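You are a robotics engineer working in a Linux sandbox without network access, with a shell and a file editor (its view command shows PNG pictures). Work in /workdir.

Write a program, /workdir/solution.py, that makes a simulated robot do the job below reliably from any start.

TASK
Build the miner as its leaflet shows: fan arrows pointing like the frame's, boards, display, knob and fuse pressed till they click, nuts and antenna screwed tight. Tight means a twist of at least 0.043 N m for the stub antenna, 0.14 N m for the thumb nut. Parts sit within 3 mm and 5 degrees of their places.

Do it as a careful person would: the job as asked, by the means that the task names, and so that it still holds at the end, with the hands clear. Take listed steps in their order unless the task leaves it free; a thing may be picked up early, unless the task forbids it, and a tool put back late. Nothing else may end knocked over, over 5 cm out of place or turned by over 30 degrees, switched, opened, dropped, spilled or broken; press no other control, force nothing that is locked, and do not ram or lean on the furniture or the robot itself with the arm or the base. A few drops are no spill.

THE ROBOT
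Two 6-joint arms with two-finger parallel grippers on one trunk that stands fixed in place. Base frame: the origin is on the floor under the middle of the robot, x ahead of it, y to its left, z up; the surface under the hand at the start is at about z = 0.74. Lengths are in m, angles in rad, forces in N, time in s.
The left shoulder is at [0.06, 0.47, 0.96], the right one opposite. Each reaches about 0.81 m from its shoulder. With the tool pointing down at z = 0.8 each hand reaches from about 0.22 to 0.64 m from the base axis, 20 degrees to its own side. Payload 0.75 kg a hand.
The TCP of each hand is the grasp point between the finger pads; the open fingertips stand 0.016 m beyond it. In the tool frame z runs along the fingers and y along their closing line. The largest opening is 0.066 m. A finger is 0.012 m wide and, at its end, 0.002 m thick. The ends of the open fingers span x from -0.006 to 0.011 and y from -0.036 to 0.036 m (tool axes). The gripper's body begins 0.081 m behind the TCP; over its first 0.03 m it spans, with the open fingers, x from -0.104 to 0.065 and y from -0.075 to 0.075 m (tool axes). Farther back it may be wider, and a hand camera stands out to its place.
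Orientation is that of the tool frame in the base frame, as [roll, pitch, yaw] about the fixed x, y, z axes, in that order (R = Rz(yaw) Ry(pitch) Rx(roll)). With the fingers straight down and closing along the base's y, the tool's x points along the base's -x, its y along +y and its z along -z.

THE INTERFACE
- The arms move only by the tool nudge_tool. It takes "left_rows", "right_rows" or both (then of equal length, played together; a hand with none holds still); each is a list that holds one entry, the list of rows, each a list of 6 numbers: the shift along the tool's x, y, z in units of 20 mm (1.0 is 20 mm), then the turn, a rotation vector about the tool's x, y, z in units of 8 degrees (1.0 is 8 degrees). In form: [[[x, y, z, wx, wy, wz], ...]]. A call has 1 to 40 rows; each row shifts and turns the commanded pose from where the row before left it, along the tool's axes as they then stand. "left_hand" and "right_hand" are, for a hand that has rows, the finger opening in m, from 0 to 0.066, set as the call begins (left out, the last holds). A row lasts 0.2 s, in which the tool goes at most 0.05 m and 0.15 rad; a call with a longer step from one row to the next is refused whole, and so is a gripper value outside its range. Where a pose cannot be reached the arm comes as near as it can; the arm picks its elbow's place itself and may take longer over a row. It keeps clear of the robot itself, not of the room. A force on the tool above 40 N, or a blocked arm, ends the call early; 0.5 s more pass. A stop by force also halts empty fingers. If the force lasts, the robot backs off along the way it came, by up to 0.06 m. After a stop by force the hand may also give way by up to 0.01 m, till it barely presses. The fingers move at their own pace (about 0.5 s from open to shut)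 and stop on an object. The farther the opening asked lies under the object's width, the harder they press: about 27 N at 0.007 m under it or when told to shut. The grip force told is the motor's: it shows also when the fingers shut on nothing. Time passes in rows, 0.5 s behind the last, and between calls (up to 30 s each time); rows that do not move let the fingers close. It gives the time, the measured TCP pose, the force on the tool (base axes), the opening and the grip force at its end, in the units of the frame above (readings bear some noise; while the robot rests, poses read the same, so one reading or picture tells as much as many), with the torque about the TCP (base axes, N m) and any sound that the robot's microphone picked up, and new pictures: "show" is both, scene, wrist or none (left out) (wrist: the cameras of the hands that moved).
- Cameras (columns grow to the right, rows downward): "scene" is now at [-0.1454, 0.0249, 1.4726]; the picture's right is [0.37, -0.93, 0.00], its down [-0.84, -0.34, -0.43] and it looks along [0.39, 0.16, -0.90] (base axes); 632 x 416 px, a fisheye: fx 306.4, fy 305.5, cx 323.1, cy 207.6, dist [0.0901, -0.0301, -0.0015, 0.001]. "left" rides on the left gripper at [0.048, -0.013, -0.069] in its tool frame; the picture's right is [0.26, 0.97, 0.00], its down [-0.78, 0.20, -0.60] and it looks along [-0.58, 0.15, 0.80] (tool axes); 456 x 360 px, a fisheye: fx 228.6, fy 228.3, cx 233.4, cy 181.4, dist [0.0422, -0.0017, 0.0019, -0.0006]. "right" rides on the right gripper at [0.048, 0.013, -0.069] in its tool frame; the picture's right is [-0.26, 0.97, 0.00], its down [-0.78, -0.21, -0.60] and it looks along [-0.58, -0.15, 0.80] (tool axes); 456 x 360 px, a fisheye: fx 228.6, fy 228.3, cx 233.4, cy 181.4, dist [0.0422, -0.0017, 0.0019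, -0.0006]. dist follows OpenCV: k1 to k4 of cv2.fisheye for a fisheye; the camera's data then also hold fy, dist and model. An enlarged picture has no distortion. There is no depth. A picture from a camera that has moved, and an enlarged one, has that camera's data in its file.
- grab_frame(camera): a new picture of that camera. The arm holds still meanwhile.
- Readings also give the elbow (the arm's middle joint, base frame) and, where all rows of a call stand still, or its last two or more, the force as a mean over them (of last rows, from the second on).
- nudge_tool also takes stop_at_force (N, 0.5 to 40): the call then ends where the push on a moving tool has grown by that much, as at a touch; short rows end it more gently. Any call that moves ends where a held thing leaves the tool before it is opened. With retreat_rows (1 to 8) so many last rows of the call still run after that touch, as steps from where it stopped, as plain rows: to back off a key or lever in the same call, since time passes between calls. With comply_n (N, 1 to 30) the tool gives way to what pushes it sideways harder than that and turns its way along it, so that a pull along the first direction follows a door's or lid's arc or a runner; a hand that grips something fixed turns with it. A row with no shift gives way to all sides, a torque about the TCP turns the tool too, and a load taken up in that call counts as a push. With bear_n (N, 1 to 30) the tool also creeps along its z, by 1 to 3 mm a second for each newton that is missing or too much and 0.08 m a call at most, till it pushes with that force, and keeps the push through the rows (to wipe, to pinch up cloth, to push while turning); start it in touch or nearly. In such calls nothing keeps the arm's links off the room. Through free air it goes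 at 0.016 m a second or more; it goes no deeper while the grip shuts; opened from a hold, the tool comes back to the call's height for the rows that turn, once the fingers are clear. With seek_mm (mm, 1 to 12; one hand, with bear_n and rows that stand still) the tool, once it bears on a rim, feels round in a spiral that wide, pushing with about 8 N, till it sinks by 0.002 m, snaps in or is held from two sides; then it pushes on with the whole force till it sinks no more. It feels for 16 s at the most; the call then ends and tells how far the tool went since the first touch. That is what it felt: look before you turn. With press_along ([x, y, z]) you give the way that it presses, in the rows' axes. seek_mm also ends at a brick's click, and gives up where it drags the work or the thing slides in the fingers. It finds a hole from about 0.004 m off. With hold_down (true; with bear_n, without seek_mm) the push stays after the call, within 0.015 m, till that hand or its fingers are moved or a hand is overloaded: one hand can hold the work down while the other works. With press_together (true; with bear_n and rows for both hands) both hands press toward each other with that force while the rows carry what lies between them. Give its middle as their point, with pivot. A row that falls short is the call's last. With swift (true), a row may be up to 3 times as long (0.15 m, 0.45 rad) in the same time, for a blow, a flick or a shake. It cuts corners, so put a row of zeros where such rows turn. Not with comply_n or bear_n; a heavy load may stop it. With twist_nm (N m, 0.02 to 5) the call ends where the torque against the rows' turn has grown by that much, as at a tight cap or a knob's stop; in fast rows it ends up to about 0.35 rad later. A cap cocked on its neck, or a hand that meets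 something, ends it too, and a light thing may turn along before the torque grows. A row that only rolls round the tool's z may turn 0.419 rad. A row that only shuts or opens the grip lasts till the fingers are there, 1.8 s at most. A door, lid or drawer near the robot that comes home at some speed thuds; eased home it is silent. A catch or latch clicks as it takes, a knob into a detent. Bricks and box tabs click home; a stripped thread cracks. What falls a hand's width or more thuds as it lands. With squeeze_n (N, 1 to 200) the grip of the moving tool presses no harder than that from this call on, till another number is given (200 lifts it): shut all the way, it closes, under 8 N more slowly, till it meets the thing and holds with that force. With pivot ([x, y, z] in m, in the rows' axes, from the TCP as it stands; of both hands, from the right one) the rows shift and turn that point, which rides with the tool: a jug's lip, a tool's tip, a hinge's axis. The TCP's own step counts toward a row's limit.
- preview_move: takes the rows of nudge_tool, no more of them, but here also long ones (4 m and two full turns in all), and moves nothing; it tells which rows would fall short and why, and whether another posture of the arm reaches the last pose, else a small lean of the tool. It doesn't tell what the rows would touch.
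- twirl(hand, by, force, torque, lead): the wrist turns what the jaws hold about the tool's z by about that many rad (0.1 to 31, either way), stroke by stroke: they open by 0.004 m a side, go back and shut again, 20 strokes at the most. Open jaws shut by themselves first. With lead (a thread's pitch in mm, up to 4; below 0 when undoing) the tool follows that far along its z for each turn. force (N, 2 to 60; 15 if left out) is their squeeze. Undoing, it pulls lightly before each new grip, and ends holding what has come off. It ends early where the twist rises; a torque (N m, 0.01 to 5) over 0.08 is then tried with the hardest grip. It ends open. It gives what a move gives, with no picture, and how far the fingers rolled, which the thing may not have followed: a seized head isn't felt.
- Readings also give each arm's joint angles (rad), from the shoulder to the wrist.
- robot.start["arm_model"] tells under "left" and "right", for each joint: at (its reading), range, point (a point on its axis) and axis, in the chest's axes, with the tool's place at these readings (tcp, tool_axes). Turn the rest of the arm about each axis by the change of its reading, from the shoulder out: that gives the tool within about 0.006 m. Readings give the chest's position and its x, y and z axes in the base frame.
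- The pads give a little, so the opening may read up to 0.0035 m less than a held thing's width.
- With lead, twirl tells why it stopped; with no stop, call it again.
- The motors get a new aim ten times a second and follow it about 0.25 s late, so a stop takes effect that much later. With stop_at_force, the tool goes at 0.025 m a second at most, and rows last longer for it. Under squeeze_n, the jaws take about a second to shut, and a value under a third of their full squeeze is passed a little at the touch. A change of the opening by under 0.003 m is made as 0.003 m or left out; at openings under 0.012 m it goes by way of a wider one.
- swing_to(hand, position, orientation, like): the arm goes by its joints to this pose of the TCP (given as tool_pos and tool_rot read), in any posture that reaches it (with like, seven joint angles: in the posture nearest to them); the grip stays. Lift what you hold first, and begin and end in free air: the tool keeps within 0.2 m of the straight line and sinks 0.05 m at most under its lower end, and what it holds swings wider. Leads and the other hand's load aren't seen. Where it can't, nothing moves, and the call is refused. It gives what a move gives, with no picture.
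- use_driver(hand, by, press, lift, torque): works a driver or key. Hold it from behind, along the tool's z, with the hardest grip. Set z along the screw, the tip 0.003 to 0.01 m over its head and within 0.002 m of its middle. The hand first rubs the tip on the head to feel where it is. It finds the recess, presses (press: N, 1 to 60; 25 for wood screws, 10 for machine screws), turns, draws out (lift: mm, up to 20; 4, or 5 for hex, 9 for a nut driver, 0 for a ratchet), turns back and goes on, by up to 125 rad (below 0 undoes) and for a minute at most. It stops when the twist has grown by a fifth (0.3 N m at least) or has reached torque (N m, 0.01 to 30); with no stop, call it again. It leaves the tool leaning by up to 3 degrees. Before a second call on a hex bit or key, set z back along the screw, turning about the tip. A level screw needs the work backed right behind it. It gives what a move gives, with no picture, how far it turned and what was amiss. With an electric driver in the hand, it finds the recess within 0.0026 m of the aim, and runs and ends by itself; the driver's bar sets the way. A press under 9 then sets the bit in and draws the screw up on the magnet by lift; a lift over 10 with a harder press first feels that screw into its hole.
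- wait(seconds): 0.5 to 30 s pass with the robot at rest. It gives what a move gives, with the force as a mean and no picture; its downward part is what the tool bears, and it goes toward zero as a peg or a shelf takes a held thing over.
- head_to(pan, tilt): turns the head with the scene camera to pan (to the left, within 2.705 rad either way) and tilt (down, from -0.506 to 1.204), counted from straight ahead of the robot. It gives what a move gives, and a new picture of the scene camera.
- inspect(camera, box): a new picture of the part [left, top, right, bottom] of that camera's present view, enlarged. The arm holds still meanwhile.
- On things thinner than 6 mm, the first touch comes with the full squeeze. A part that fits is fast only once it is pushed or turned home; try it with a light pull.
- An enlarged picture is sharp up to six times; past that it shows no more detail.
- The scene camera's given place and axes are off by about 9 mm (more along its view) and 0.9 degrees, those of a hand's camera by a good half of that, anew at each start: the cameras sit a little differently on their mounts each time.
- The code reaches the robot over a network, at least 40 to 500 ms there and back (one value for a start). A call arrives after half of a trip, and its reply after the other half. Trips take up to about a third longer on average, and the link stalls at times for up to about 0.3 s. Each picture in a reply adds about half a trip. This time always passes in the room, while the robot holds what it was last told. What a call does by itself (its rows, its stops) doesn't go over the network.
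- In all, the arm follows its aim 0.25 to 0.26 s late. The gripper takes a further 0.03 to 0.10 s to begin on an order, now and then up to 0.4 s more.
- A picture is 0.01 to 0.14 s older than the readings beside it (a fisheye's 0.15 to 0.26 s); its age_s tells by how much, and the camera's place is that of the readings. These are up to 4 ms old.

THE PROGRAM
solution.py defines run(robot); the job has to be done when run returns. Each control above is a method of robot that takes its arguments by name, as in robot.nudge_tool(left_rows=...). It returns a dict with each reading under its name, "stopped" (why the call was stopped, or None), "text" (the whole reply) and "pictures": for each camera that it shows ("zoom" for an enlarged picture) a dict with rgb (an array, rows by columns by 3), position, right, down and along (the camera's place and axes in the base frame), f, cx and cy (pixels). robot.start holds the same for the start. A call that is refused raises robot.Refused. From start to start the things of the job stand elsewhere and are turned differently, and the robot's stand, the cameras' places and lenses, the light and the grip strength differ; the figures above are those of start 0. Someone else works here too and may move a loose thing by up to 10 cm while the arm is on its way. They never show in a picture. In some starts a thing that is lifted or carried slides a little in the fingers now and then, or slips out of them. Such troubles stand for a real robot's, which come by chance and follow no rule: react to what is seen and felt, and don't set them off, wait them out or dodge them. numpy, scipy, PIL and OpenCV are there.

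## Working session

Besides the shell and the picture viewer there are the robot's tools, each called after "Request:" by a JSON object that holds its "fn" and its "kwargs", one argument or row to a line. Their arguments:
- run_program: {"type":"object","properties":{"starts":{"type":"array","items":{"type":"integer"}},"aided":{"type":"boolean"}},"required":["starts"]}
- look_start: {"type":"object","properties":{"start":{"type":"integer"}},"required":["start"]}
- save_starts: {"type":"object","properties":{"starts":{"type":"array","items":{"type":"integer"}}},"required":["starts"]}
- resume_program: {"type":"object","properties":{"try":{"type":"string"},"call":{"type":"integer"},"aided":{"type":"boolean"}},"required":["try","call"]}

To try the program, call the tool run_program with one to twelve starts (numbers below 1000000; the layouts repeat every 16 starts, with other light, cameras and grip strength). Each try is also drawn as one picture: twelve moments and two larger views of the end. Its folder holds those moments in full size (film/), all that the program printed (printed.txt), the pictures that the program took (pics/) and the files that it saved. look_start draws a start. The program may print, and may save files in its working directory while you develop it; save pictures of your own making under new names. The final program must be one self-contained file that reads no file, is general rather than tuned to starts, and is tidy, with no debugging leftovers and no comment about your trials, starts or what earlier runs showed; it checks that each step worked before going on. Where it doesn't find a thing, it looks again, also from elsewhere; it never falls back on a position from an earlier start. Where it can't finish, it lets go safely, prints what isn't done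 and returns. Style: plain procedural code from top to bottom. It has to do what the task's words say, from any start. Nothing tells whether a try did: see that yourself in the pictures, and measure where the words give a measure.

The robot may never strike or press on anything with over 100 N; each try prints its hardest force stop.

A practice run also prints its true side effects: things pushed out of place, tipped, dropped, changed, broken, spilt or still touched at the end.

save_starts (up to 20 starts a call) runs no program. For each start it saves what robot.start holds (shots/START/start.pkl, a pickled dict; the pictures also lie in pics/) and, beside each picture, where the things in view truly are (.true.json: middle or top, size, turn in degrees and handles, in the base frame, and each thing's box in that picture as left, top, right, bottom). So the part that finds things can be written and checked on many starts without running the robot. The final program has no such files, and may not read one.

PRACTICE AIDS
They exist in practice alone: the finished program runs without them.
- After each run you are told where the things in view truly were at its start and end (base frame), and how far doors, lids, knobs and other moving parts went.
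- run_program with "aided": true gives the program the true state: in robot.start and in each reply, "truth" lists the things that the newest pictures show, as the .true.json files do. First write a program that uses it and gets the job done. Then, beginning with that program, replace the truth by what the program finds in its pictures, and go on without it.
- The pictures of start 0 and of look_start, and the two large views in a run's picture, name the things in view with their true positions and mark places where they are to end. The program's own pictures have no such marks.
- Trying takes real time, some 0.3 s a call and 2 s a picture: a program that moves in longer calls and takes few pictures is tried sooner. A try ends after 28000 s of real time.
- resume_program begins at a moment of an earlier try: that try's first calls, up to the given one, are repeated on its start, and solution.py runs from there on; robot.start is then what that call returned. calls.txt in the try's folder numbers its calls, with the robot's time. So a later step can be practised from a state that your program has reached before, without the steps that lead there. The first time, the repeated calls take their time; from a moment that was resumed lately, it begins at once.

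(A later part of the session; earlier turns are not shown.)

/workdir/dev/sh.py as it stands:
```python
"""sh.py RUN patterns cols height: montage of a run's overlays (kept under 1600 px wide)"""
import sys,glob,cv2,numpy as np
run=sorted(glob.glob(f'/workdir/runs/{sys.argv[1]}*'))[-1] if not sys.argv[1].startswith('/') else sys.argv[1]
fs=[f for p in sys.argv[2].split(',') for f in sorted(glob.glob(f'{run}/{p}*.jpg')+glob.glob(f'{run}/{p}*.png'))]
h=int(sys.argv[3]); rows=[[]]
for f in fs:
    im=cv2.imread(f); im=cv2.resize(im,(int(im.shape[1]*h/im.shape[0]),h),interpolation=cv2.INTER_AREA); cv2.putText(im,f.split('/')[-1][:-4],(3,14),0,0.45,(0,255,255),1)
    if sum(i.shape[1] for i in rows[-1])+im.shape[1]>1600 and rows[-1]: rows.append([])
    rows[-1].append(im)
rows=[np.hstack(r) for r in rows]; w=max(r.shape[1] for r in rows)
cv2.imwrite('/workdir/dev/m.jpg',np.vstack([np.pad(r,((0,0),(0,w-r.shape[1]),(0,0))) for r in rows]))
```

View /workdir/runs/107_start18/film.png

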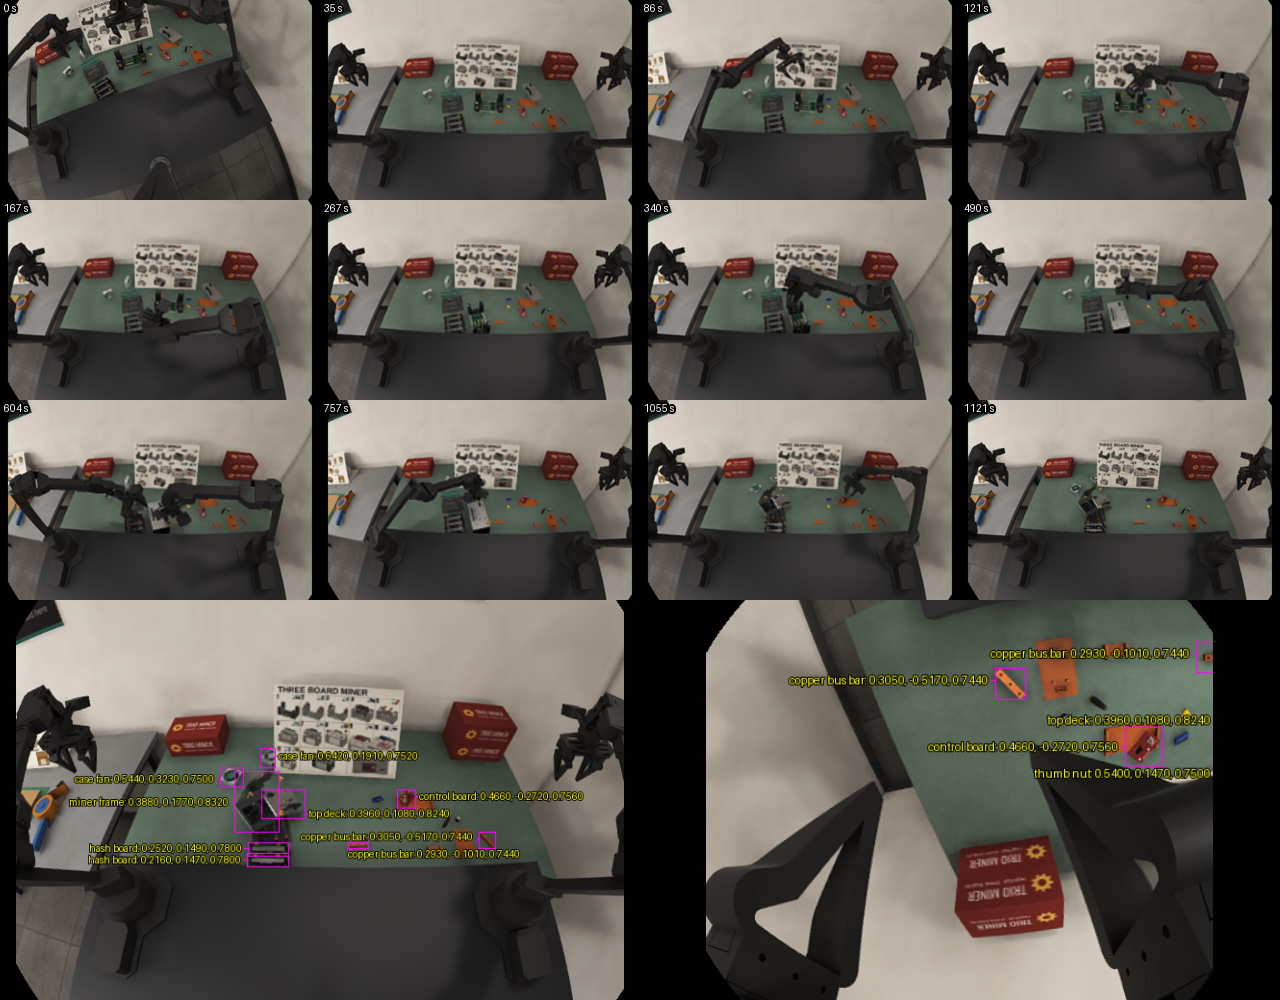

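```bash
cd /workdir && grep -v "locate\|arrive\|descend\|checkpoint" runs/107_start18/log.txt | awk -F'[][]' '$2>=410 && $2<=805' | cut -c1-230 | head -90
```

```text
[ 411]    rival thumb nut [526.  -7. 742.] 1 [0.54 0.79 0.54 0.72] False
[ 411]    rival thumb nut [526.  -7. 746.] 179 [0.63 0.81 0.58 0.73] False
[ 411]    rival thumb nut [526.  -7. 742.] 1 [0.55 0.79 0.53 0.71] False
[ 412]    rival thumb nut [526.  -7. 742.] 1 [0.55 0.79 0.54 0.71] False
[ 412]    rival thumb nut [526.  -6. 743.] 61 [0.5  0.75 0.31 0.53] False
[ 412]    rival thumb nut [526.  -6. 744.] 61 [0.5  0.75 0.31 0.52] False
[ 412]    rival thumb nut [526.  -7. 742.] 1 [0.54 0.78 0.54 0.72] False
[ 413]    rival thumb nut [526.  -7. 746.] 179 [0.62 0.79 0.59 0.74] False
[ 413]    rival thumb nut [526.  -7. 742.] 1 [0.55 0.79 0.55 0.72] False
[ 413]    rival thumb nut [358.  73. 835.] 0 [0.   0.12 0.   0.  ] True
[ 414]    rival thumb nut [242. -36. 836.] 0 [0.   0.05 0.   0.  ] True
[ 414]   FOUND thumb nut [526.  -7. 746.] up [ 0.  0. -1.] snapped True False 1.21
[ 414]   pinches thumb nut Counter({np.float64(19.8): 14})
[ 417]   pinches thumb nut Counter({np.float64(13.0): 16, np.float64(19.8): 14})
[ 422]   pinches thumb nut Counter({np.float64(19.8): 14})
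[ 424] PLAN set_down thumb nut right {'grasp': np.int64(25)} cost 19.6 [ 0.53 -0.01] [array([ 0.33, -0.19,  0.75])]
[ 431]   gripped thumb nut 18.6 of 19.8 32.6 [ 0.13  0.91 -0.39 -0.09 -0.1  -0.02]
[ 448]   group board rack [ 0.56  0.23  0.21  0.09  0.03 -0.05] 0.7143335869833898
[ 449]   group panel rack [ 0.45 -0.09  0.18  0.09 -0.08 -0.05] 0.7448455974996238
[ 449]   group frame [ 0.16 -0.1  -0.17 -0.05 -0.28  0.28] 0.7741696863937724
[ 451]   survey lacking [] scenery 3 strange 0 blind 99
[ 454]   pinches thumb nut Counter({np.float64(13.0): 12, np.float64(19.8): 11})
[ 456] PLAN set_down thumb nut right {'grasp': np.int64(10)} cost 11.7 [ 0.33 -0.19] [array([ 0.28, -0.21,  0.74])]
[ 462]   gripped thumb nut 18.6 of 19.8 33.0 [ 0.39 -0.03 -0.77 -0.33  0.06 -0.13]
[ 470] PLAN fit_part thumb nut right {'grasp': np.int64(0)} cost 0.1 [ 0.27 -0.21] []
[ 473]   gripped thumb nut 18.6 of 19.8 32.9 [ 0.76  0.91  0.43 -0.17  0.2   0.29]
[ 479]   watch [0.07 0.88 0.46] 0.21999999999977987 2.963498125224664
[ 483]   grip change [-0.32  0.8   2.06  0.2  -0.08  0.1 ] on seat [-0.65  0.11 21.57  0.13 -0.07  0.27]
[ 486]   poke [ 0. -0.  0.] (np.float64(0.6647479631910301), np.float64(4.636983369980173)) [ 1.  -1.   5.7]
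[ 488]   grip change [-0.3   0.6  -0.54  0.31  0.94  0.16] on seat [-0.    0.18  4.11  0.33  1.1   0.69]
[ 488]   poked 0.18075982623585243 -2.287627460443237
[ 491]   FITTED thumb nut [ 0.5  -0.38  4.72  0.35 -0.03 -0.84] 0.84
[ 501]   group board rack [ 0.55  0.16  0.24  0.02  0.04 -0.04] 0.7150544268712155
[ 501]   group panel rack [ 0.45 -0.08  0.2   0.09 -0.1  -0.04] 0.741784882698279
[ 501]   group frame [ 0.79  0.41  0.05  0.17 -0.15  0.02] 0.7236692488089999
[ 502]   survey lacking [] scenery 3 strange 0 blind 100
[ 504] PLAN set_down control board right {'grasp': np.int64(2)} cost 0.7 [ 0.37 -0.25] [array([ 0.55, -0.33,  0.74])]
[ 509]   gripped control board 5.3 of 6.0 33.4 [-1.05  0.2  -0.09 -0.35 -0.33 -0.03]
[ 512] INJECT control board [0.479, -0.282, 0.779] in frame [array([ 102., -335.,   39.])]
[ 512] TROUBLE the control board has slipped from the right hand
[ 521]   group board rack [ 0.55  0.14  0.21  0.01  0.05 -0.06] 0.7143730266704669
[ 521]   group panel rack [ 0.5  -0.1   0.15  0.05 -0.11 -0.06] 0.7421509625887639
[ 521]   group frame [ 0.78  0.39  0.05  0.18 -0.15  0.01] 0.7286336723484977
[ 522]   survey lacking ['control board'] scenery 4 strange 1 blind 99
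[ 524]    seen control board [ 465.21 -277.65  745.43] 137 8 [0.77 0.72 0.84 0.98 0.94]
[ 548]   watch [-0.21 -0.71  0.67] 0.19999999999979995 2.6579148358548013
[ 553]    seen control board [ 462.98 -276.59  748.32] 138 8 [0.74 0.7  0.78 1.   0.92]
[ 573]    rival control board [ 463. -278.  757.] 8 [0.66 0.69 0.74 0.72] False
[ 573]    rival control board [ 463. -278.  757.] 8 [0.67 0.71 0.7  0.69] False
[ 574]    rival control board [ 463. -276.  742.] 172 [0.43 0.71 0.46 0.7 ] False
[ 574]    rival control board [ 463. -276.  742.] 172 [0.42 0.69 0.46 0.7 ] False
[ 574]    rival control board [ 463. -276.  742.] 172 [0.42 0.7  0.46 0.7 ] False
[ 574]    rival control board [ 463. -276.  742.] 172 [0.43 0.71 0.46 0.7 ] False
[ 575]    rival control board [ 463. -278.  757.] 8 [0.69 0.72 0.68 0.68] False
[ 576]    rival control board [ 463. -278.  757.] 8 [0.68 0.71 0.7  0.69] False
[ 576]    rival control board [ 463. -276.  742.] 172 [0.42 0.7  0.46 0.7 ] False
[ 576]    rival control board [ 463. -276.  742.] 172 [0.43 0.71 0.46 0.7 ] False
[ 577]    rival control board [ 463. -278.  757.] 8 [0.26 0.41 0.33 0.45] False
[ 578]    rival control board [ 463. -276.  742.] 172 [0.42 0.7  0.46 0.7 ] False
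[ 579]    rival control board [296.   2. 844.] 0 [0.   0.08 0.   0.  ] True
[ 579]   FOUND control board [ 463. -278.  757.] up [ 0.09 -0.1   0.99] snapped False False 1.39
[ 582]   pinches control board Counter({np.float64(40.0): 41})
[ 584] PLAN set_down thumb nut right {'grasp': np.int64(4)} cost 8.7 [ 0.39 -0.23] [array([0.45, 0.03, 0.74])]
[ 592]   gripped thumb nut 18.6 of 19.8 33.1 [-0.69 -0.29  0.02  0.25 -0.15  0.13]
[ 599] PLAN fit_part thumb nut left {'grasp': np.int64(0)} cost 1.1 [0.45 0.03] []
[ 608]   gripped thumb nut 18.6 of 19.8 33.6 [ 0.19  1.18 -0.76 -0.22  0.08  0.2 ]
[ 617]   watch [ 0.1  -0.89  0.44] 0.21999999999977987 2.9219835653263337
[ 622]   grip change [0.08 0.01 0.48 0.02 0.22 0.3 ] on seat [ 0.7  -0.24 20.13  0.04  0.06  0.45]
[ 625]   poke [ 0. -0.  0.] (np.float64(0.21337949627599617), np.float64(4.503809637402406)) [0.1 1.5 7.7]
[ 628]   grip change [-0.41  0.07 -0.42 -0.08  0.13 -0.17] on seat [ 0.37 -0.27  5.65 -0.16  0.   -0.05]
[ 628]   poked 0.46043122486817883 -0.7499646450139066
[ 631]   poke [-0. -0.  0.] (np.float64(0.35546869033968), np.float64(6.844115770050347)) [-0.9  1.8  8.3]
[ 634]   grip change [-0.15  0.1  -0.16  0.11  0.08 -0.28] on seat [ 3.38  1.57  6.62 -0.14 -0.12 -1.38]
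[ 634]   poked 3.7326033114137127 0.2206204807828236
[ 636]   poke [0. 0. 0.] (np.float64(0.20191306517808855), np.float64(5.736863537425189)) [0.  1.9 9.7]
[ 639]   grip change [-0.65 -0.07 -0.27 -0.05  0.26 -0.3 ] on seat [ 1.38 -0.28  5.46 -0.11  0.13 -0.88]
[ 639]   poked 1.4085419551111593 -0.9420901560290131
[ 648]   poke [ 0. -0.  0.] (np.float64(1.1911536982593385), np.float64(3.3699042715690104)) [-0.2 -0.3  1.1]
[ 651]   grip change [-0.82 -0.21 -0.84  0.1   1.67 -0.2 ] on seat [ 2.78 -2.67  0.2   0.1   1.42 -1.91]
[ 651]   poked 3.85787423783692 -6.200228658737633
[ 654]   poke [-0.79  0.14  0.  ] (np.float64(1.101870716326708), np.float64(3.6590030463410153)) [0.4 0.4 1.5]
[ 656]   grip change [ 0.7   0.15  1.22  0.12  1.46 -0.2 ] on seat [ 7.4  -0.4   6.53  0.    1.59 -1.27]
[ 656]   poked 7.414466787632592 0.13075914285217127
[ 659]   poke [0.68 0.43 0.  ] (np.float64(0.11356085957053491), np.float64(5.254454461206211)) [0.7 1.3 6.5]
[ 663]   grip change [-0.04 -0.08 -0.44 -0.04  0.2  -0.15] on seat [ 1.48 -0.29  5.6  -0.04  0.05 -0.05]
[ 663]   poked 1.5098218076423062 -0.8012921312582746
[ 670]   poke [-0.21 -0.77  0.  ] (np.float64(1.206813275878991), np.float64(5.698650622585455)) [1.7 1.2 5.6]
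[ 673]   grip change [ 0.13  0.06 -0.06 -0.1   0.22 -0.1 ] on seat [ 1.52 -0.3   5.58 -0.1   0.07  0.32]
[ 673]   poked 1.5471512641740366 -0.81582536992057
[ 677]   poke [-0.55  1.07  0.  ] (np.float64(0.6521033349345917), np.float64(6.301395640974084)) [-0.2  1.7  9.2]
```

```bash
cd /workdir && grep -v "arrive\|descend\|rival" runs/107_start18/log.txt | awk -F'[][]' '$2>=622 && $2<=640' | cut -c1-200; echo ...; grep -v "locate\|arrive\|descend\|rival" runs/107_start18/log.txt | awk -F'[][]' '$2>=678 && $2<=802' | cut -c1-260 | head -60; ls runs/107_start18/ | grep "^o" | sed -n '60,110p' | tr '\n' ' '
```

```text
[ 622]     locate 0 [ 0.01 -0.08  0.48  0.22  0.    0.3 ] r:0.71/202/w1.0 s:0.00/0/w1.0 l:0.68/241/w1.0
[ 622]     locate 1 [ 0.54  0.06  0.09  0.18  0.01 -0.14] r:0.58/600/w1.0 s:0.63/600/w1.0 l:0.65/416/w1.0
[ 622]   grip change [0.08 0.01 0.48 0.02 0.22 0.3 ] on seat [ 0.7  -0.24 20.13  0.04  0.06  0.45]
[ 625]   poke [ 0. -0.  0.] (np.float64(0.21337949627599617), np.float64(4.503809637402406)) [0.1 1.5 7.7]
[ 628]     locate 0 [ 0.04  0.42 -0.42  0.13  0.09 -0.17] r:0.76/233/w1.0 s:0.00/0/w1.0 l:0.75/242/w0.9
[ 628]     locate 1 [ 0.31  0.78 -1.38  0.09  0.01 -0.05] r:0.60/587/w0.9 s:0.61/600/w1.0 l:0.59/309/w0.9
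[ 628]   grip change [-0.41  0.07 -0.42 -0.08  0.13 -0.17] on seat [ 0.37 -0.27  5.65 -0.16  0.   -0.05]
[ 628]   poked 0.46043122486817883 -0.7499646450139066
[ 631]   poke [-0. -0.  0.] (np.float64(0.35546869033968), np.float64(6.844115770050347)) [-0.9  1.8  8.3]
[ 633]     locate 0 [ 0.09  0.16 -0.16  0.09 -0.1  -0.24] r:0.75/229/w1.0 s:0.00/0/w1.0 l:0.71/245/w0.9
[ 633]     locate 1 [-0.85  1.77 -1.31  0.11  0.02  1.16] r:0.56/513/w0.9 s:0.61/600/w1.0 l:0.58/285/w0.9
[ 633]     locate 0 [-0.   -0.    0.01 -0.01 -0.   -0.05] r:0.75/228/w1.0 s:0.00/0/w1.0 l:0.71/246/w0.9
[ 633]     locate 1 [-0.    0.   -0.01 -0.   -0.    0.01] r:0.56/514/w0.9 s:0.62/600/w1.0 l:0.58/285/w0.9
[ 634]   grip change [-0.15  0.1  -0.16  0.11  0.08 -0.28] on seat [ 3.38  1.57  6.62 -0.14 -0.12 -1.38]
[ 634]   poked 3.7326033114137127 0.2206204807828236
[ 636]   poke [0. 0. 0.] (np.float64(0.20191306517808855), np.float64(5.736863537425189)) [0.  1.9 9.7]
[ 638]     locate 0 [-0.12  0.62 -0.25  0.23  0.06 -0.27] r:0.75/232/w0.9 s:0.00/0/w1.0 l:0.76/246/w0.8
[ 638]     locate 1 [ 0.78  1.38 -1.25  0.   -0.03  0.55] r:0.56/542/w0.9 s:0.62/600/w1.0 l:0.59/288/w0.8
[ 639]     locate 0 [-0.    0.02 -0.03  0.02  0.01 -0.04] r:0.75/231/w0.9 s:0.00/7/w1.0 l:0.76/247/w0.8
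[ 639]     locate 1 [ 0.01 -0.01 -0.01  0.01  0.02  0.01] r:0.56/544/w0.9 s:0.62/600/w1.0 l:0.59/290/w0.8
[ 639]   grip change [-0.65 -0.07 -0.27 -0.05  0.26 -0.3 ] on seat [ 1.38 -0.28  5.46 -0.11  0.13 -0.88]
[ 639]   poked 1.4085419551111593 -0.9420901560290131
...
[ 681]   grip change [ 0.24  0.03  0.15  0.08  0.24 -0.12] on seat [ 1.54  2.25  6.53  0.2  -0.06 -1.14]
[ 681]   poked 2.7292855337051742 0.12504800400688332
[ 686]   poke [ 1.13 -0.41  0.  ] (np.float64(1.4767905705445168), np.float64(6.598868245744689)) [-0.4  0.4  9. ]
[ 689]   grip change [ 0.54 -0.02  0.05  0.06 -1.16 -0.06] on seat [ 3.28  0.91  6.57  0.14 -1.12 -0.72]
[ 689]   poked 3.407424998248894 0.1733948119657267
[ 695]   poke [-1.39 -0.57  0.  ] (np.float64(1.8956557630728217), np.float64(5.90352256619224)) [1.4 2.1 5.1]
[ 698]   grip change [-0.97  0.02 -0.31 -0.02  0.45 -0.09] on seat [ 1.49 -0.22  5.61 -0.09  0.06  0.14]
[ 698]   poked 1.5093196279873413 -0.7868653120442328
[ 702]   poke [0.64 1.36 0.  ] (np.float64(1.5257012659703661), np.float64(5.672902999502037)) [1.2 2.  4.8]
[ 705]   grip change [ 0.26 -0.07 -0.1   0.    0.11 -0.05] on seat [ 1.34 -0.22  5.56 -0.19  0.11 -0.15]
[ 705]   poked 1.3624749531245517 -0.8404225635518072
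[ 706] TROUBLE the thumb nut does not go in
[ 706] checkpoint 0465_trouble call 465
[ 726]   group board rack [-0.15  2.31  0.22  0.02  0.06  1.27] 0.7086766428605742
[ 727]   group panel rack [ 71.71 114.74   0.65  -0.13  -0.49 -24.2 ] 0.6125774503577915
[ 731]   group frame [-131.37   67.15    0.02    0.12    0.24 -165.43] 0.21804967156122432
[ 732]   survey lacking [] scenery 4 strange 1 blind 96
[ 736]   pinches control board Counter({np.float64(40.0): 41})
[ 736] PLAN fit_part thumb nut left {'grasp': np.int64(0)} cost 7.5 [0.45 0.03] []
[ 745] TROUBLE something is in the way of the left arm
[ 745] checkpoint 0477_trouble call 477
[ 762]   group board rack [ -5.06  -3.14   0.16   0.11   0.05 -11.26] 0.43050523357186016
[ 763]   group panel rack [ 5.23  1.33  0.38 -0.02 -0.32  0.37] 0.5975156488196983
[ 764]   group frame [-117.76  103.08    0.17   -0.33   -0.07  163.66] 0.23691411024117023
[ 764]   survey lacking [] scenery 4 strange 1 blind 98
[ 768]   pinches control board Counter({np.float64(40.0): 41})
[ 768] PLAN set_down thumb nut left {'grasp': np.int64(0)} cost 9.6 [0.45 0.03] [array([0.45, 0.06, 0.74])]
[ 780]   HAND at [('left', array([0.28, 0.56, 1.09]), 16.0, 'thumb nut', array([0.45, 0.03, 0.74]))]
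[ 780]   call 489 nudge_tool stopped in row 28 (left hand): the held thing left the tool; the commanded pose is now the measured one 
[ 780] TROUBLE the thumb nut has slipped from the left hand
[ 780] checkpoint 0489_trouble call 489
[ 794]   group board rack [ 0.4  -0.03  0.09  0.08  0.01 -0.15] 0.45754160902159663
[ 798]   group panel rack [-112.01  -95.19    0.35    0.11    0.29  -32.27] 0.511078074550974
[ 801]   group frame [-22.49 120.37   0.09   0.05  -0.15 -11.67] 0.2112376862883553
[ 801]   gone fan 0.14859033172897082
[ 801]   gone fan 0.133733454707926
o060_c261.jpg o061_c266.jpg o062_c266.jpg o063_survey.jpg o064_c279.jpg o065_c279.jpg o066_survey.jpg o067_fallen.jpg o068_c306.jpg o069_c306.jpg o070_c315.jpg o071_c323.jpg o072_c323.jpg o073_c340.jpg o074_c350.jpg o075_c357.jpg o076_c357.jpg o077_c364.jpg o078_c364.jpg o079_c385.jpg o080_c385.jpg o081_c394.jpg o082_c394.jpg o083_c403.jpg o084_c418.jpg o085_c429.jpg o086_c429.jpg o087_c442.jpg o088_c455.jpg o089_c464.jpg o090_c464.jpg o091_survey.jpg o092_survey.jpg o093_survey.jpg o094_fallen.jpg o095_fallen.jpg o096_fallen.jpg o097_fallen.jpg o098_fallen.jpg o099_fallen.jpg o100_c517.jpg o101_c517.jpg o102_survey.jpg o103_fallen.jpg 
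```

```bash
cd /workdir && python3 - <<'E'
import cv2,numpy as np
ims=[cv2.imread(f'runs/107_start18/{n}.jpg') for n in ('o074_c350','o077_c364','o089_c464')]
print([i.shape for i in ims])
cv2.imwrite('dev/m.jpg',np.vstack(ims))
E
grep -h "poked" runs/09[67]_start*/log.txt runs/103*/log.txt | wc -l
for f in runs/09[467]_start*/log.txt runs/103*/log.txt runs/107*/log.txt; do awk '/PLAN fit_part/{n=$0} /poked/{ if (n ~ /thumb nut|antenna/) {split(n,a,"fit_part "); printf "%s %.1f/%.1f; ", substr(a[2],1,3), $(NF-1), $NF} } END{print ""}' $f | sed "s|^|$(basename $(dirname $f)) |"; done
```

```text
[(632, 1896, 3), (632, 1896, 3), (632, 1896, 3)]
344
094_start144 thu 1.1/-1.9; thu 0.8/-2.0; ant 0.0/-1.8; 
094_start145 thu 0.6/-1.9; thu 0.9/-1.9; ant 0.3/-1.6; 
094_start146 thu 0.2/-2.0; thu 0.6/-1.5; ant 0.1/-1.6; 
094_start147 thu 0.7/-1.8; thu 0.6/-0.8; thu 0.5/-0.8; ant 0.0/-1.7; 
094_start148 thu 0.1/-2.0; thu 0.6/-2.1; ant 0.5/-1.6; 
094_start149 
096_start150 thu 0.5/-1.8; thu 0.8/-1.6; ant 0.1/-1.8; 
096_start151 thu 0.3/-2.0; thu 0.3/-2.4; ant 0.1/-1.8; 
096_start152 thu 0.2/-1.8; thu 0.3/-1.1; ant 0.1/-1.6; 
096_start153 thu 0.5/-2.5; thu 0.9/-1.4; ant 0.2/-1.6; 
096_start154 thu 0.4/-1.7; thu 0.8/-2.0; ant 0.2/-1.8; 
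096_start155 thu 0.6/-1.8; thu 1.0/-1.9; ant 0.1/-1.6; 
097_start156 thu 1.2/-2.1; thu 0.6/-1.3; ant 0.2/-1.4; 
097_start157 thu 0.8/-1.7; thu 1.1/-2.1; ant 0.2/-1.6; 
097_start158 thu 0.8/-1.6; thu 1.7/-0.8; thu 0.6/-1.2; ant 0.1/-1.6; 
097_start159 thu 0.6/-1.7; thu 0.3/-1.9; ant 0.1/-1.5; 
097_start160 thu 0.4/-1.9; thu 0.4/-1.6; ant 0.2/-1.7; 
097_start161 thu 0.4/-2.1; thu 0.4/-1.8; ant 0.2/-1.8; 
103_start162 thu 0.7/-0.9; thu 0.8/-2.2; ant 0.1/-1.6; 
103_start163 thu 0.3/-1.6; thu 1.3/-0.7; thu 4.1/0.3; thu 3.3/0.3; thu 3.1/-0.6; thu 1.0/-1.6; ant 0.2/-1.4; 
103_start164 thu 0.2/-1.9; thu 0.5/-2.1; ant 0.1/-1.8; 
103_start165 thu 0.7/-2.0; thu 0.3/-2.2; ant 0.2/-1.9; 
103_start166 
103_start167 thu 0.5/-2.1; thu 1.0/-2.0; ant 0.3/-1.7; 
107_start16 thu 0.3/-2.0; thu 0.1/-1.7; ant 0.1/-1.7; 
107_start18 thu 0.2/-2.3; thu 0.5/-0.7; thu 3.7/0.2; thu 1.4/-0.9; thu 3.9/-6.2; thu 7.4/0.1; thu 1.5/-0.8; thu 1.5/-0.8; thu 2.7/0.1; thu 3.4/0.2; thu 1.5/-0.8; thu 1.4/-0.8; 
107_start19 
107_start21 thu 0.7/-1.8; thu 1.0/-2.3; ant 0.2/-1.7; 
107_start22 
107_start24 thu 0.7/-1.5; thu 0.9/-1.4; 
107_start27 thu 0.5/-1.8; thu 0.6/-1.7; ant 0.1/-1.3; 
107_start29 thu 1.9/-0.7; thu 0.4/-1.8; thu 0.4/-1.7; 
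```

View /workdir/dev/m.jpg

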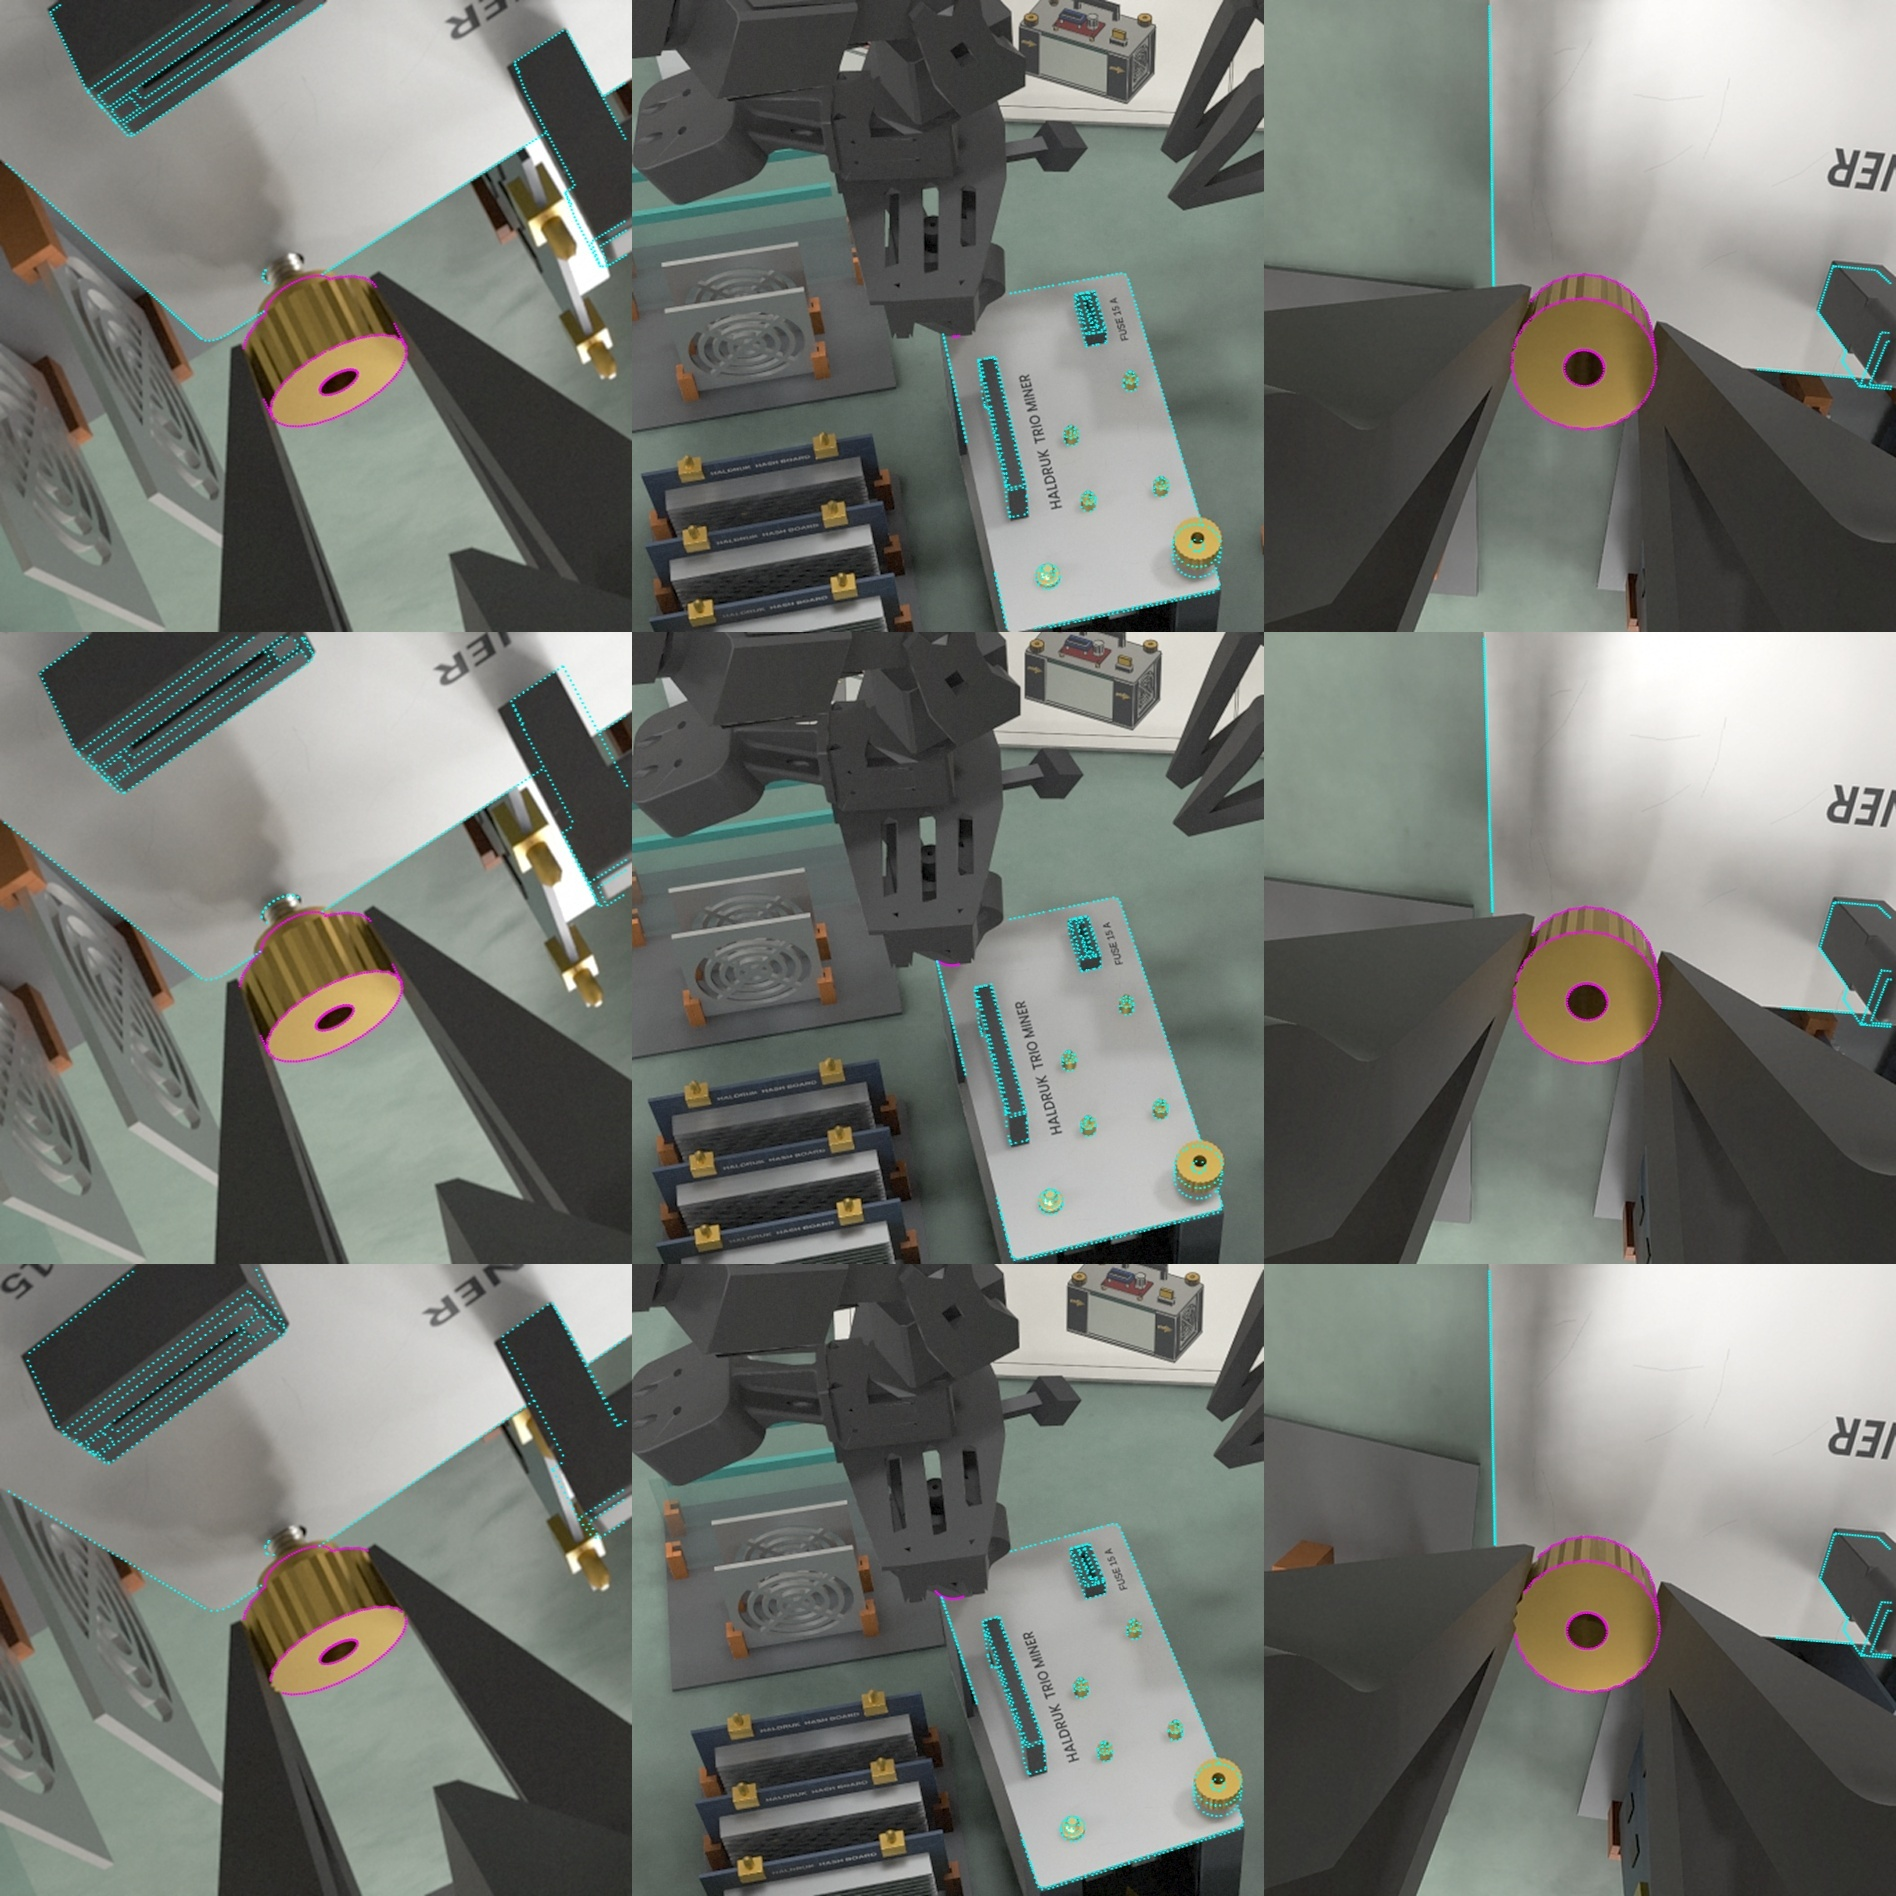

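```bash
cd /workdir && grep -v "arrive\|descend\|rival" runs/103_start163/log.txt | grep -B3 -A26 "poked 1\.[23].* -0\.[67]" | cut -c1-170 | head -40; cat src/62_locate.py; ls runs/107_start24 | grep "^o" | tail -12 | tr '\n' ' '; ls runs/107_start24/film
```

```text
[ 866]     locate 0 [-0.4   0.26 -0.41 -0.04  0.08  0.22] r:0.80/231/w0.7 s:0.00/0/w1.0 l:0.75/234/w0.8
[ 866]     locate 1 [ 0.19  0.83 -1.85  0.28  0.09 -0.17] r:0.52/521/w0.9 s:0.73/600/w0.9 l:0.57/321/w0.8
[ 867]   grip change [-0.29 -0.38 -0.41 -0.08 -0.04  0.22] on seat [ 0.91 -0.9   5.74 -0.2  -0.27  0.42]
[ 867]   poked 1.279034025970092 -0.6557572817197768
[ 870]   poke [-0. -0.  0.] (np.float64(1.2018499242022245), np.float64(6.853782937399629)) [-1.6  2.7  6.3]
[ 872]     locate 0 [ 0.39 -0.29 -0.13 -0.54 -0.18  0.25] r:0.80/232/w0.8 s:0.00/0/w1.0 l:0.70/234/w0.8
[ 872]     locate 1 [-1.15  1.14 -1.63  0.25  0.05  1.16] r:0.50/600/w0.9 s:0.73/600/w1.0 l:0.55/303/w0.8
[ 873]     locate 0 [ 0.04 -0.02  0.07 -0.01 -0.01  0.02] r:0.81/232/w0.8 s:0.00/0/w1.0 l:0.70/233/w0.8
[ 873]     locate 1 [ 0.01  0.04 -0.07  0.03  0.01  0.08] r:0.54/600/w0.9 s:0.72/600/w1.0 l:0.57/304/w0.8
[ 873]   grip change [ 0.33  0.41 -0.05  0.15 -0.57  0.27] on seat [ 3.86  1.49  6.65 -0.1  -0.56 -0.98]
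[ 873]   poked 4.136255071733271 0.2520892236821002
[ 881]   poke [0. 0. 0.] (np.float64(0.40238141862867716), np.float64(6.5461588743783645)) [0.4 1.5 8.8]
[ 884]     locate 0 [-0.25 -0.92 -0.02 -0.82  0.01  0.29] r:0.78/231/w0.9 s:0.00/0/w1.0 l:0.70/232/w0.8
[ 884]     locate 1 [-0.27  0.57 -1.69  0.26  0.04  0.75] r:0.46/572/w0.8 s:0.72/600/w0.9 l:0.58/320/w0.8
[ 884]     locate 0 [ 0.02  0.02  0.06  0.01 -0.02 -0.01] r:0.78/230/w0.7 s:0.00/0/w1.0 l:0.70/232/w0.8
[ 884]     locate 1 [ 0.04  0.06 -0.08  0.05  0.08  0.12] r:0.51/600/w0.9 s:0.71/600/w1.0 l:0.59/320/w0.8
[ 884]   grip change [ 0.88 -0.31  0.03 -0.05 -0.82  0.27] on seat [ 3.24  0.44  6.68 -0.01 -1.23 -0.58]
[ 884]   poked 3.2678597936133955 0.28137582925698545
[ 895]   poke [ 0. -0.  0.] (np.float64(1.3611431987502578), np.float64(6.393875190503027)) [ 0.   1.4 10. ]
[ 898]     locate 0 [ 0.28  0.32  0.87  0.48 -0.12  0.27] r:0.79/225/w0.9 s:0.00/0/w1.0 l:0.68/229/w1.0
[ 898]     locate 1 [ 2.32  0.37 -0.28  0.24  0.    0.28] r:0.50/600/w1.0 s:0.74/600/w1.0 l:0.57/350/w1.0
[ 899]     locate 0 [-0.22  0.22 -0.1  -0.06  0.18  0.02] r:0.79/227/w0.7 s:0.00/0/w1.0 l:0.68/229/w0.9
[ 899]     locate 1 [ 0.2   0.35 -0.11  0.06  0.08 -0.17] r:0.46/600/w0.7 s:0.73/600/w1.0 l:0.58/352/w0.9
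[ 899]   grip change [-0.54  0.11  0.77 -0.02  0.42  0.29] on seat [ 1.88 -2.44  5.75 -0.04  0.34  0.14]
[ 899]   poked 3.0758643131125667 -0.6484953542770624
[ 904]   poke [-0.79  0.14  0.  ] (np.float64(1.366084131811582), np.float64(5.148210148643275)) [1.6 2.  5.8]
[ 906]     locate 0 [ 0.06  0.49 -0.36 -0.12  0.21  0.31] r:0.77/234/w0.7 s:0.00/0/w1.0 l:0.72/225/w0.9
[ 906]     locate 1 [-0.03  0.17 -0.49  0.33  0.02  0.12] r:0.48/600/w0.8 s:0.73/600/w1.0 l:0.59/326/w0.8
[ 906]   grip change [-0.48  0.11 -0.36 -0.22 -0.1   0.31] on seat [-0.05 -1.01  4.8  -0.36 -0.21  0.36]
[ 906]   poked 1.0148713949661008 -1.5995470090091448

# ---------------------------------------------------------------- measuring from several sides

def sought(m, T, cov, slack):
    return Record(model=m, prior=T, T=T, cov=cov, slack=slack, score=0.0)


def camera_doubt(arm, shot, point):
    """How far a camera may disagree with the arm about things near a point."""
    if shot.eye is not arm.eye:
        return spread(1.5, 0.4)
    A = lever(point - shot.T[:3, 3])
    return A @ spread(0.3, 0.15) @ A.T


def evidence(item, shot, cov, others):
    """What one shot says about the step from an item's expected pose: (weight matrix, weighted step, the fit)."""
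    found = fit(item.model, item.T, cov, shot, item.slack, others, shot.hands)
    ray = found.T[:3, 3] - shot.T[:3, 3]
    coarseness = MM / norm(item.model.high - item.model.low)
    depth = np.r_[0.2 * coarseness * ray, 0, 0, 0]
    soften = np.linalg.inv(np.eye(6) + found.info @ (spread(0.12, 0.6 * coarseness / DEG) + np.outer(depth, depth)))
    belief = np.clip((found.score - 0.2) / 0.3, 0.01, 1) ** 2 * min(found.count * coarseness / 1.5, 1)
    return belief * soften @ found.info, belief * soften @ (found.info + np.linalg.inv(cov)) @ gap(item.T, found.T), found


def locate(job, arm, shots, items, around=()):
    """Corrects the poses of the items, as this arm reckons places, by what the shots show.

    Each camera may be a little off, but by the same for all that it shows; a shot that contradicts the rest fades out."""
    n, point, terms = len(items), items[0].T[:3, 3], []
    doubts = [camera_doubt(arm, shot, point) for shot in shots]
    firm = block_diag(*[np.linalg.inv(cov) for cov in [item.cov for item in items] + doubts])
    for k, shot in enumerate(shots):
        for j, item in enumerate(items):
            H, A = np.zeros((6, len(firm))), lever(item.T[:3, 3] - point)
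            H[:, 6 * j:6 * j + 6], H[:, 6 * (n + k):6 * (n + k) + 6] = np.eye(6), A
            others = [(o.model, o.T) for o in items if o is not item] + list(around)
            cov = item.cov + A @ doubts[k] @ A.T
            info, pull, found = evidence(item, shot, cov, others)
            surprise = gap(item.prior, found.T) @ np.linalg.solve(np.eye(6) + info @ cov, info) @ gap(item.prior, found.T)
            terms.append(Record(H=H, info=info, pull=pull, step=gap(item.T, found.T), weight=1 / (1 + surprise / 6),
                                found=found, item=item))
    back = np.concatenate([gap(item.T, item.prior) for item in items] + [np.zeros(6 * len(shots))])
    for softness in (100, 30, 15, 12, 12, 12):
        x = np.linalg.solve(firm + sum(t.weight * t.H.T @ t.info @ t.H for t in terms),
                            firm @ back + sum(t.weight * t.H.T @ t.pull for t in terms))
        for t in terms:
            t.weight = 1 / (1 + (t.H @ x - t.step) @ t.info @ (t.H @ x - t.step) / softness)
    for j, item in enumerate(items):
        item.step = x[6 * j:6 * j + 6]
        item.T = moved(item.T, item.step)
        item.score = max([t.found.score for t in terms if t.item is item and t.found.count >= 40 and t.weight > 0.3] + [0.0])
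    log_locate(job, shots, items, terms, around)  #D

o147_survey.jpg o148_survey.jpg o149_survey.jpg o150_survey.jpg o151_survey.jpg o152_survey.jpg o153_fallen.jpg o154_fallen.jpg o155_fallen.jpg o156_fallen.jpg o157_fallen.jpg o158_fallen.jpg 00_0s.png
01_48s.png
02_95s.png
03_152s.png
04_246s.png
05_347s.png
06_573s.png
07_805s.png
08_1087s.png
09_1276s.png
10_1497s.png
11_1687s.png
```

```bash
cd /workdir && python3 dev/sh.py 107_start24 '*fallen*' 200; python3 -c "
import cv2,glob,numpy as np
f=sorted(glob.glob('runs/107_start24/o*fallen.jpg'))[-9:]
ims=[cv2.resize(cv2.imread(x),(660,330)) for x in f]
cv2.imwrite('dev/m.jpg',np.vstack([np.hstack(ims[i:i+3]) for i in (0,3,6)]))"
```

```text
(no output)
```

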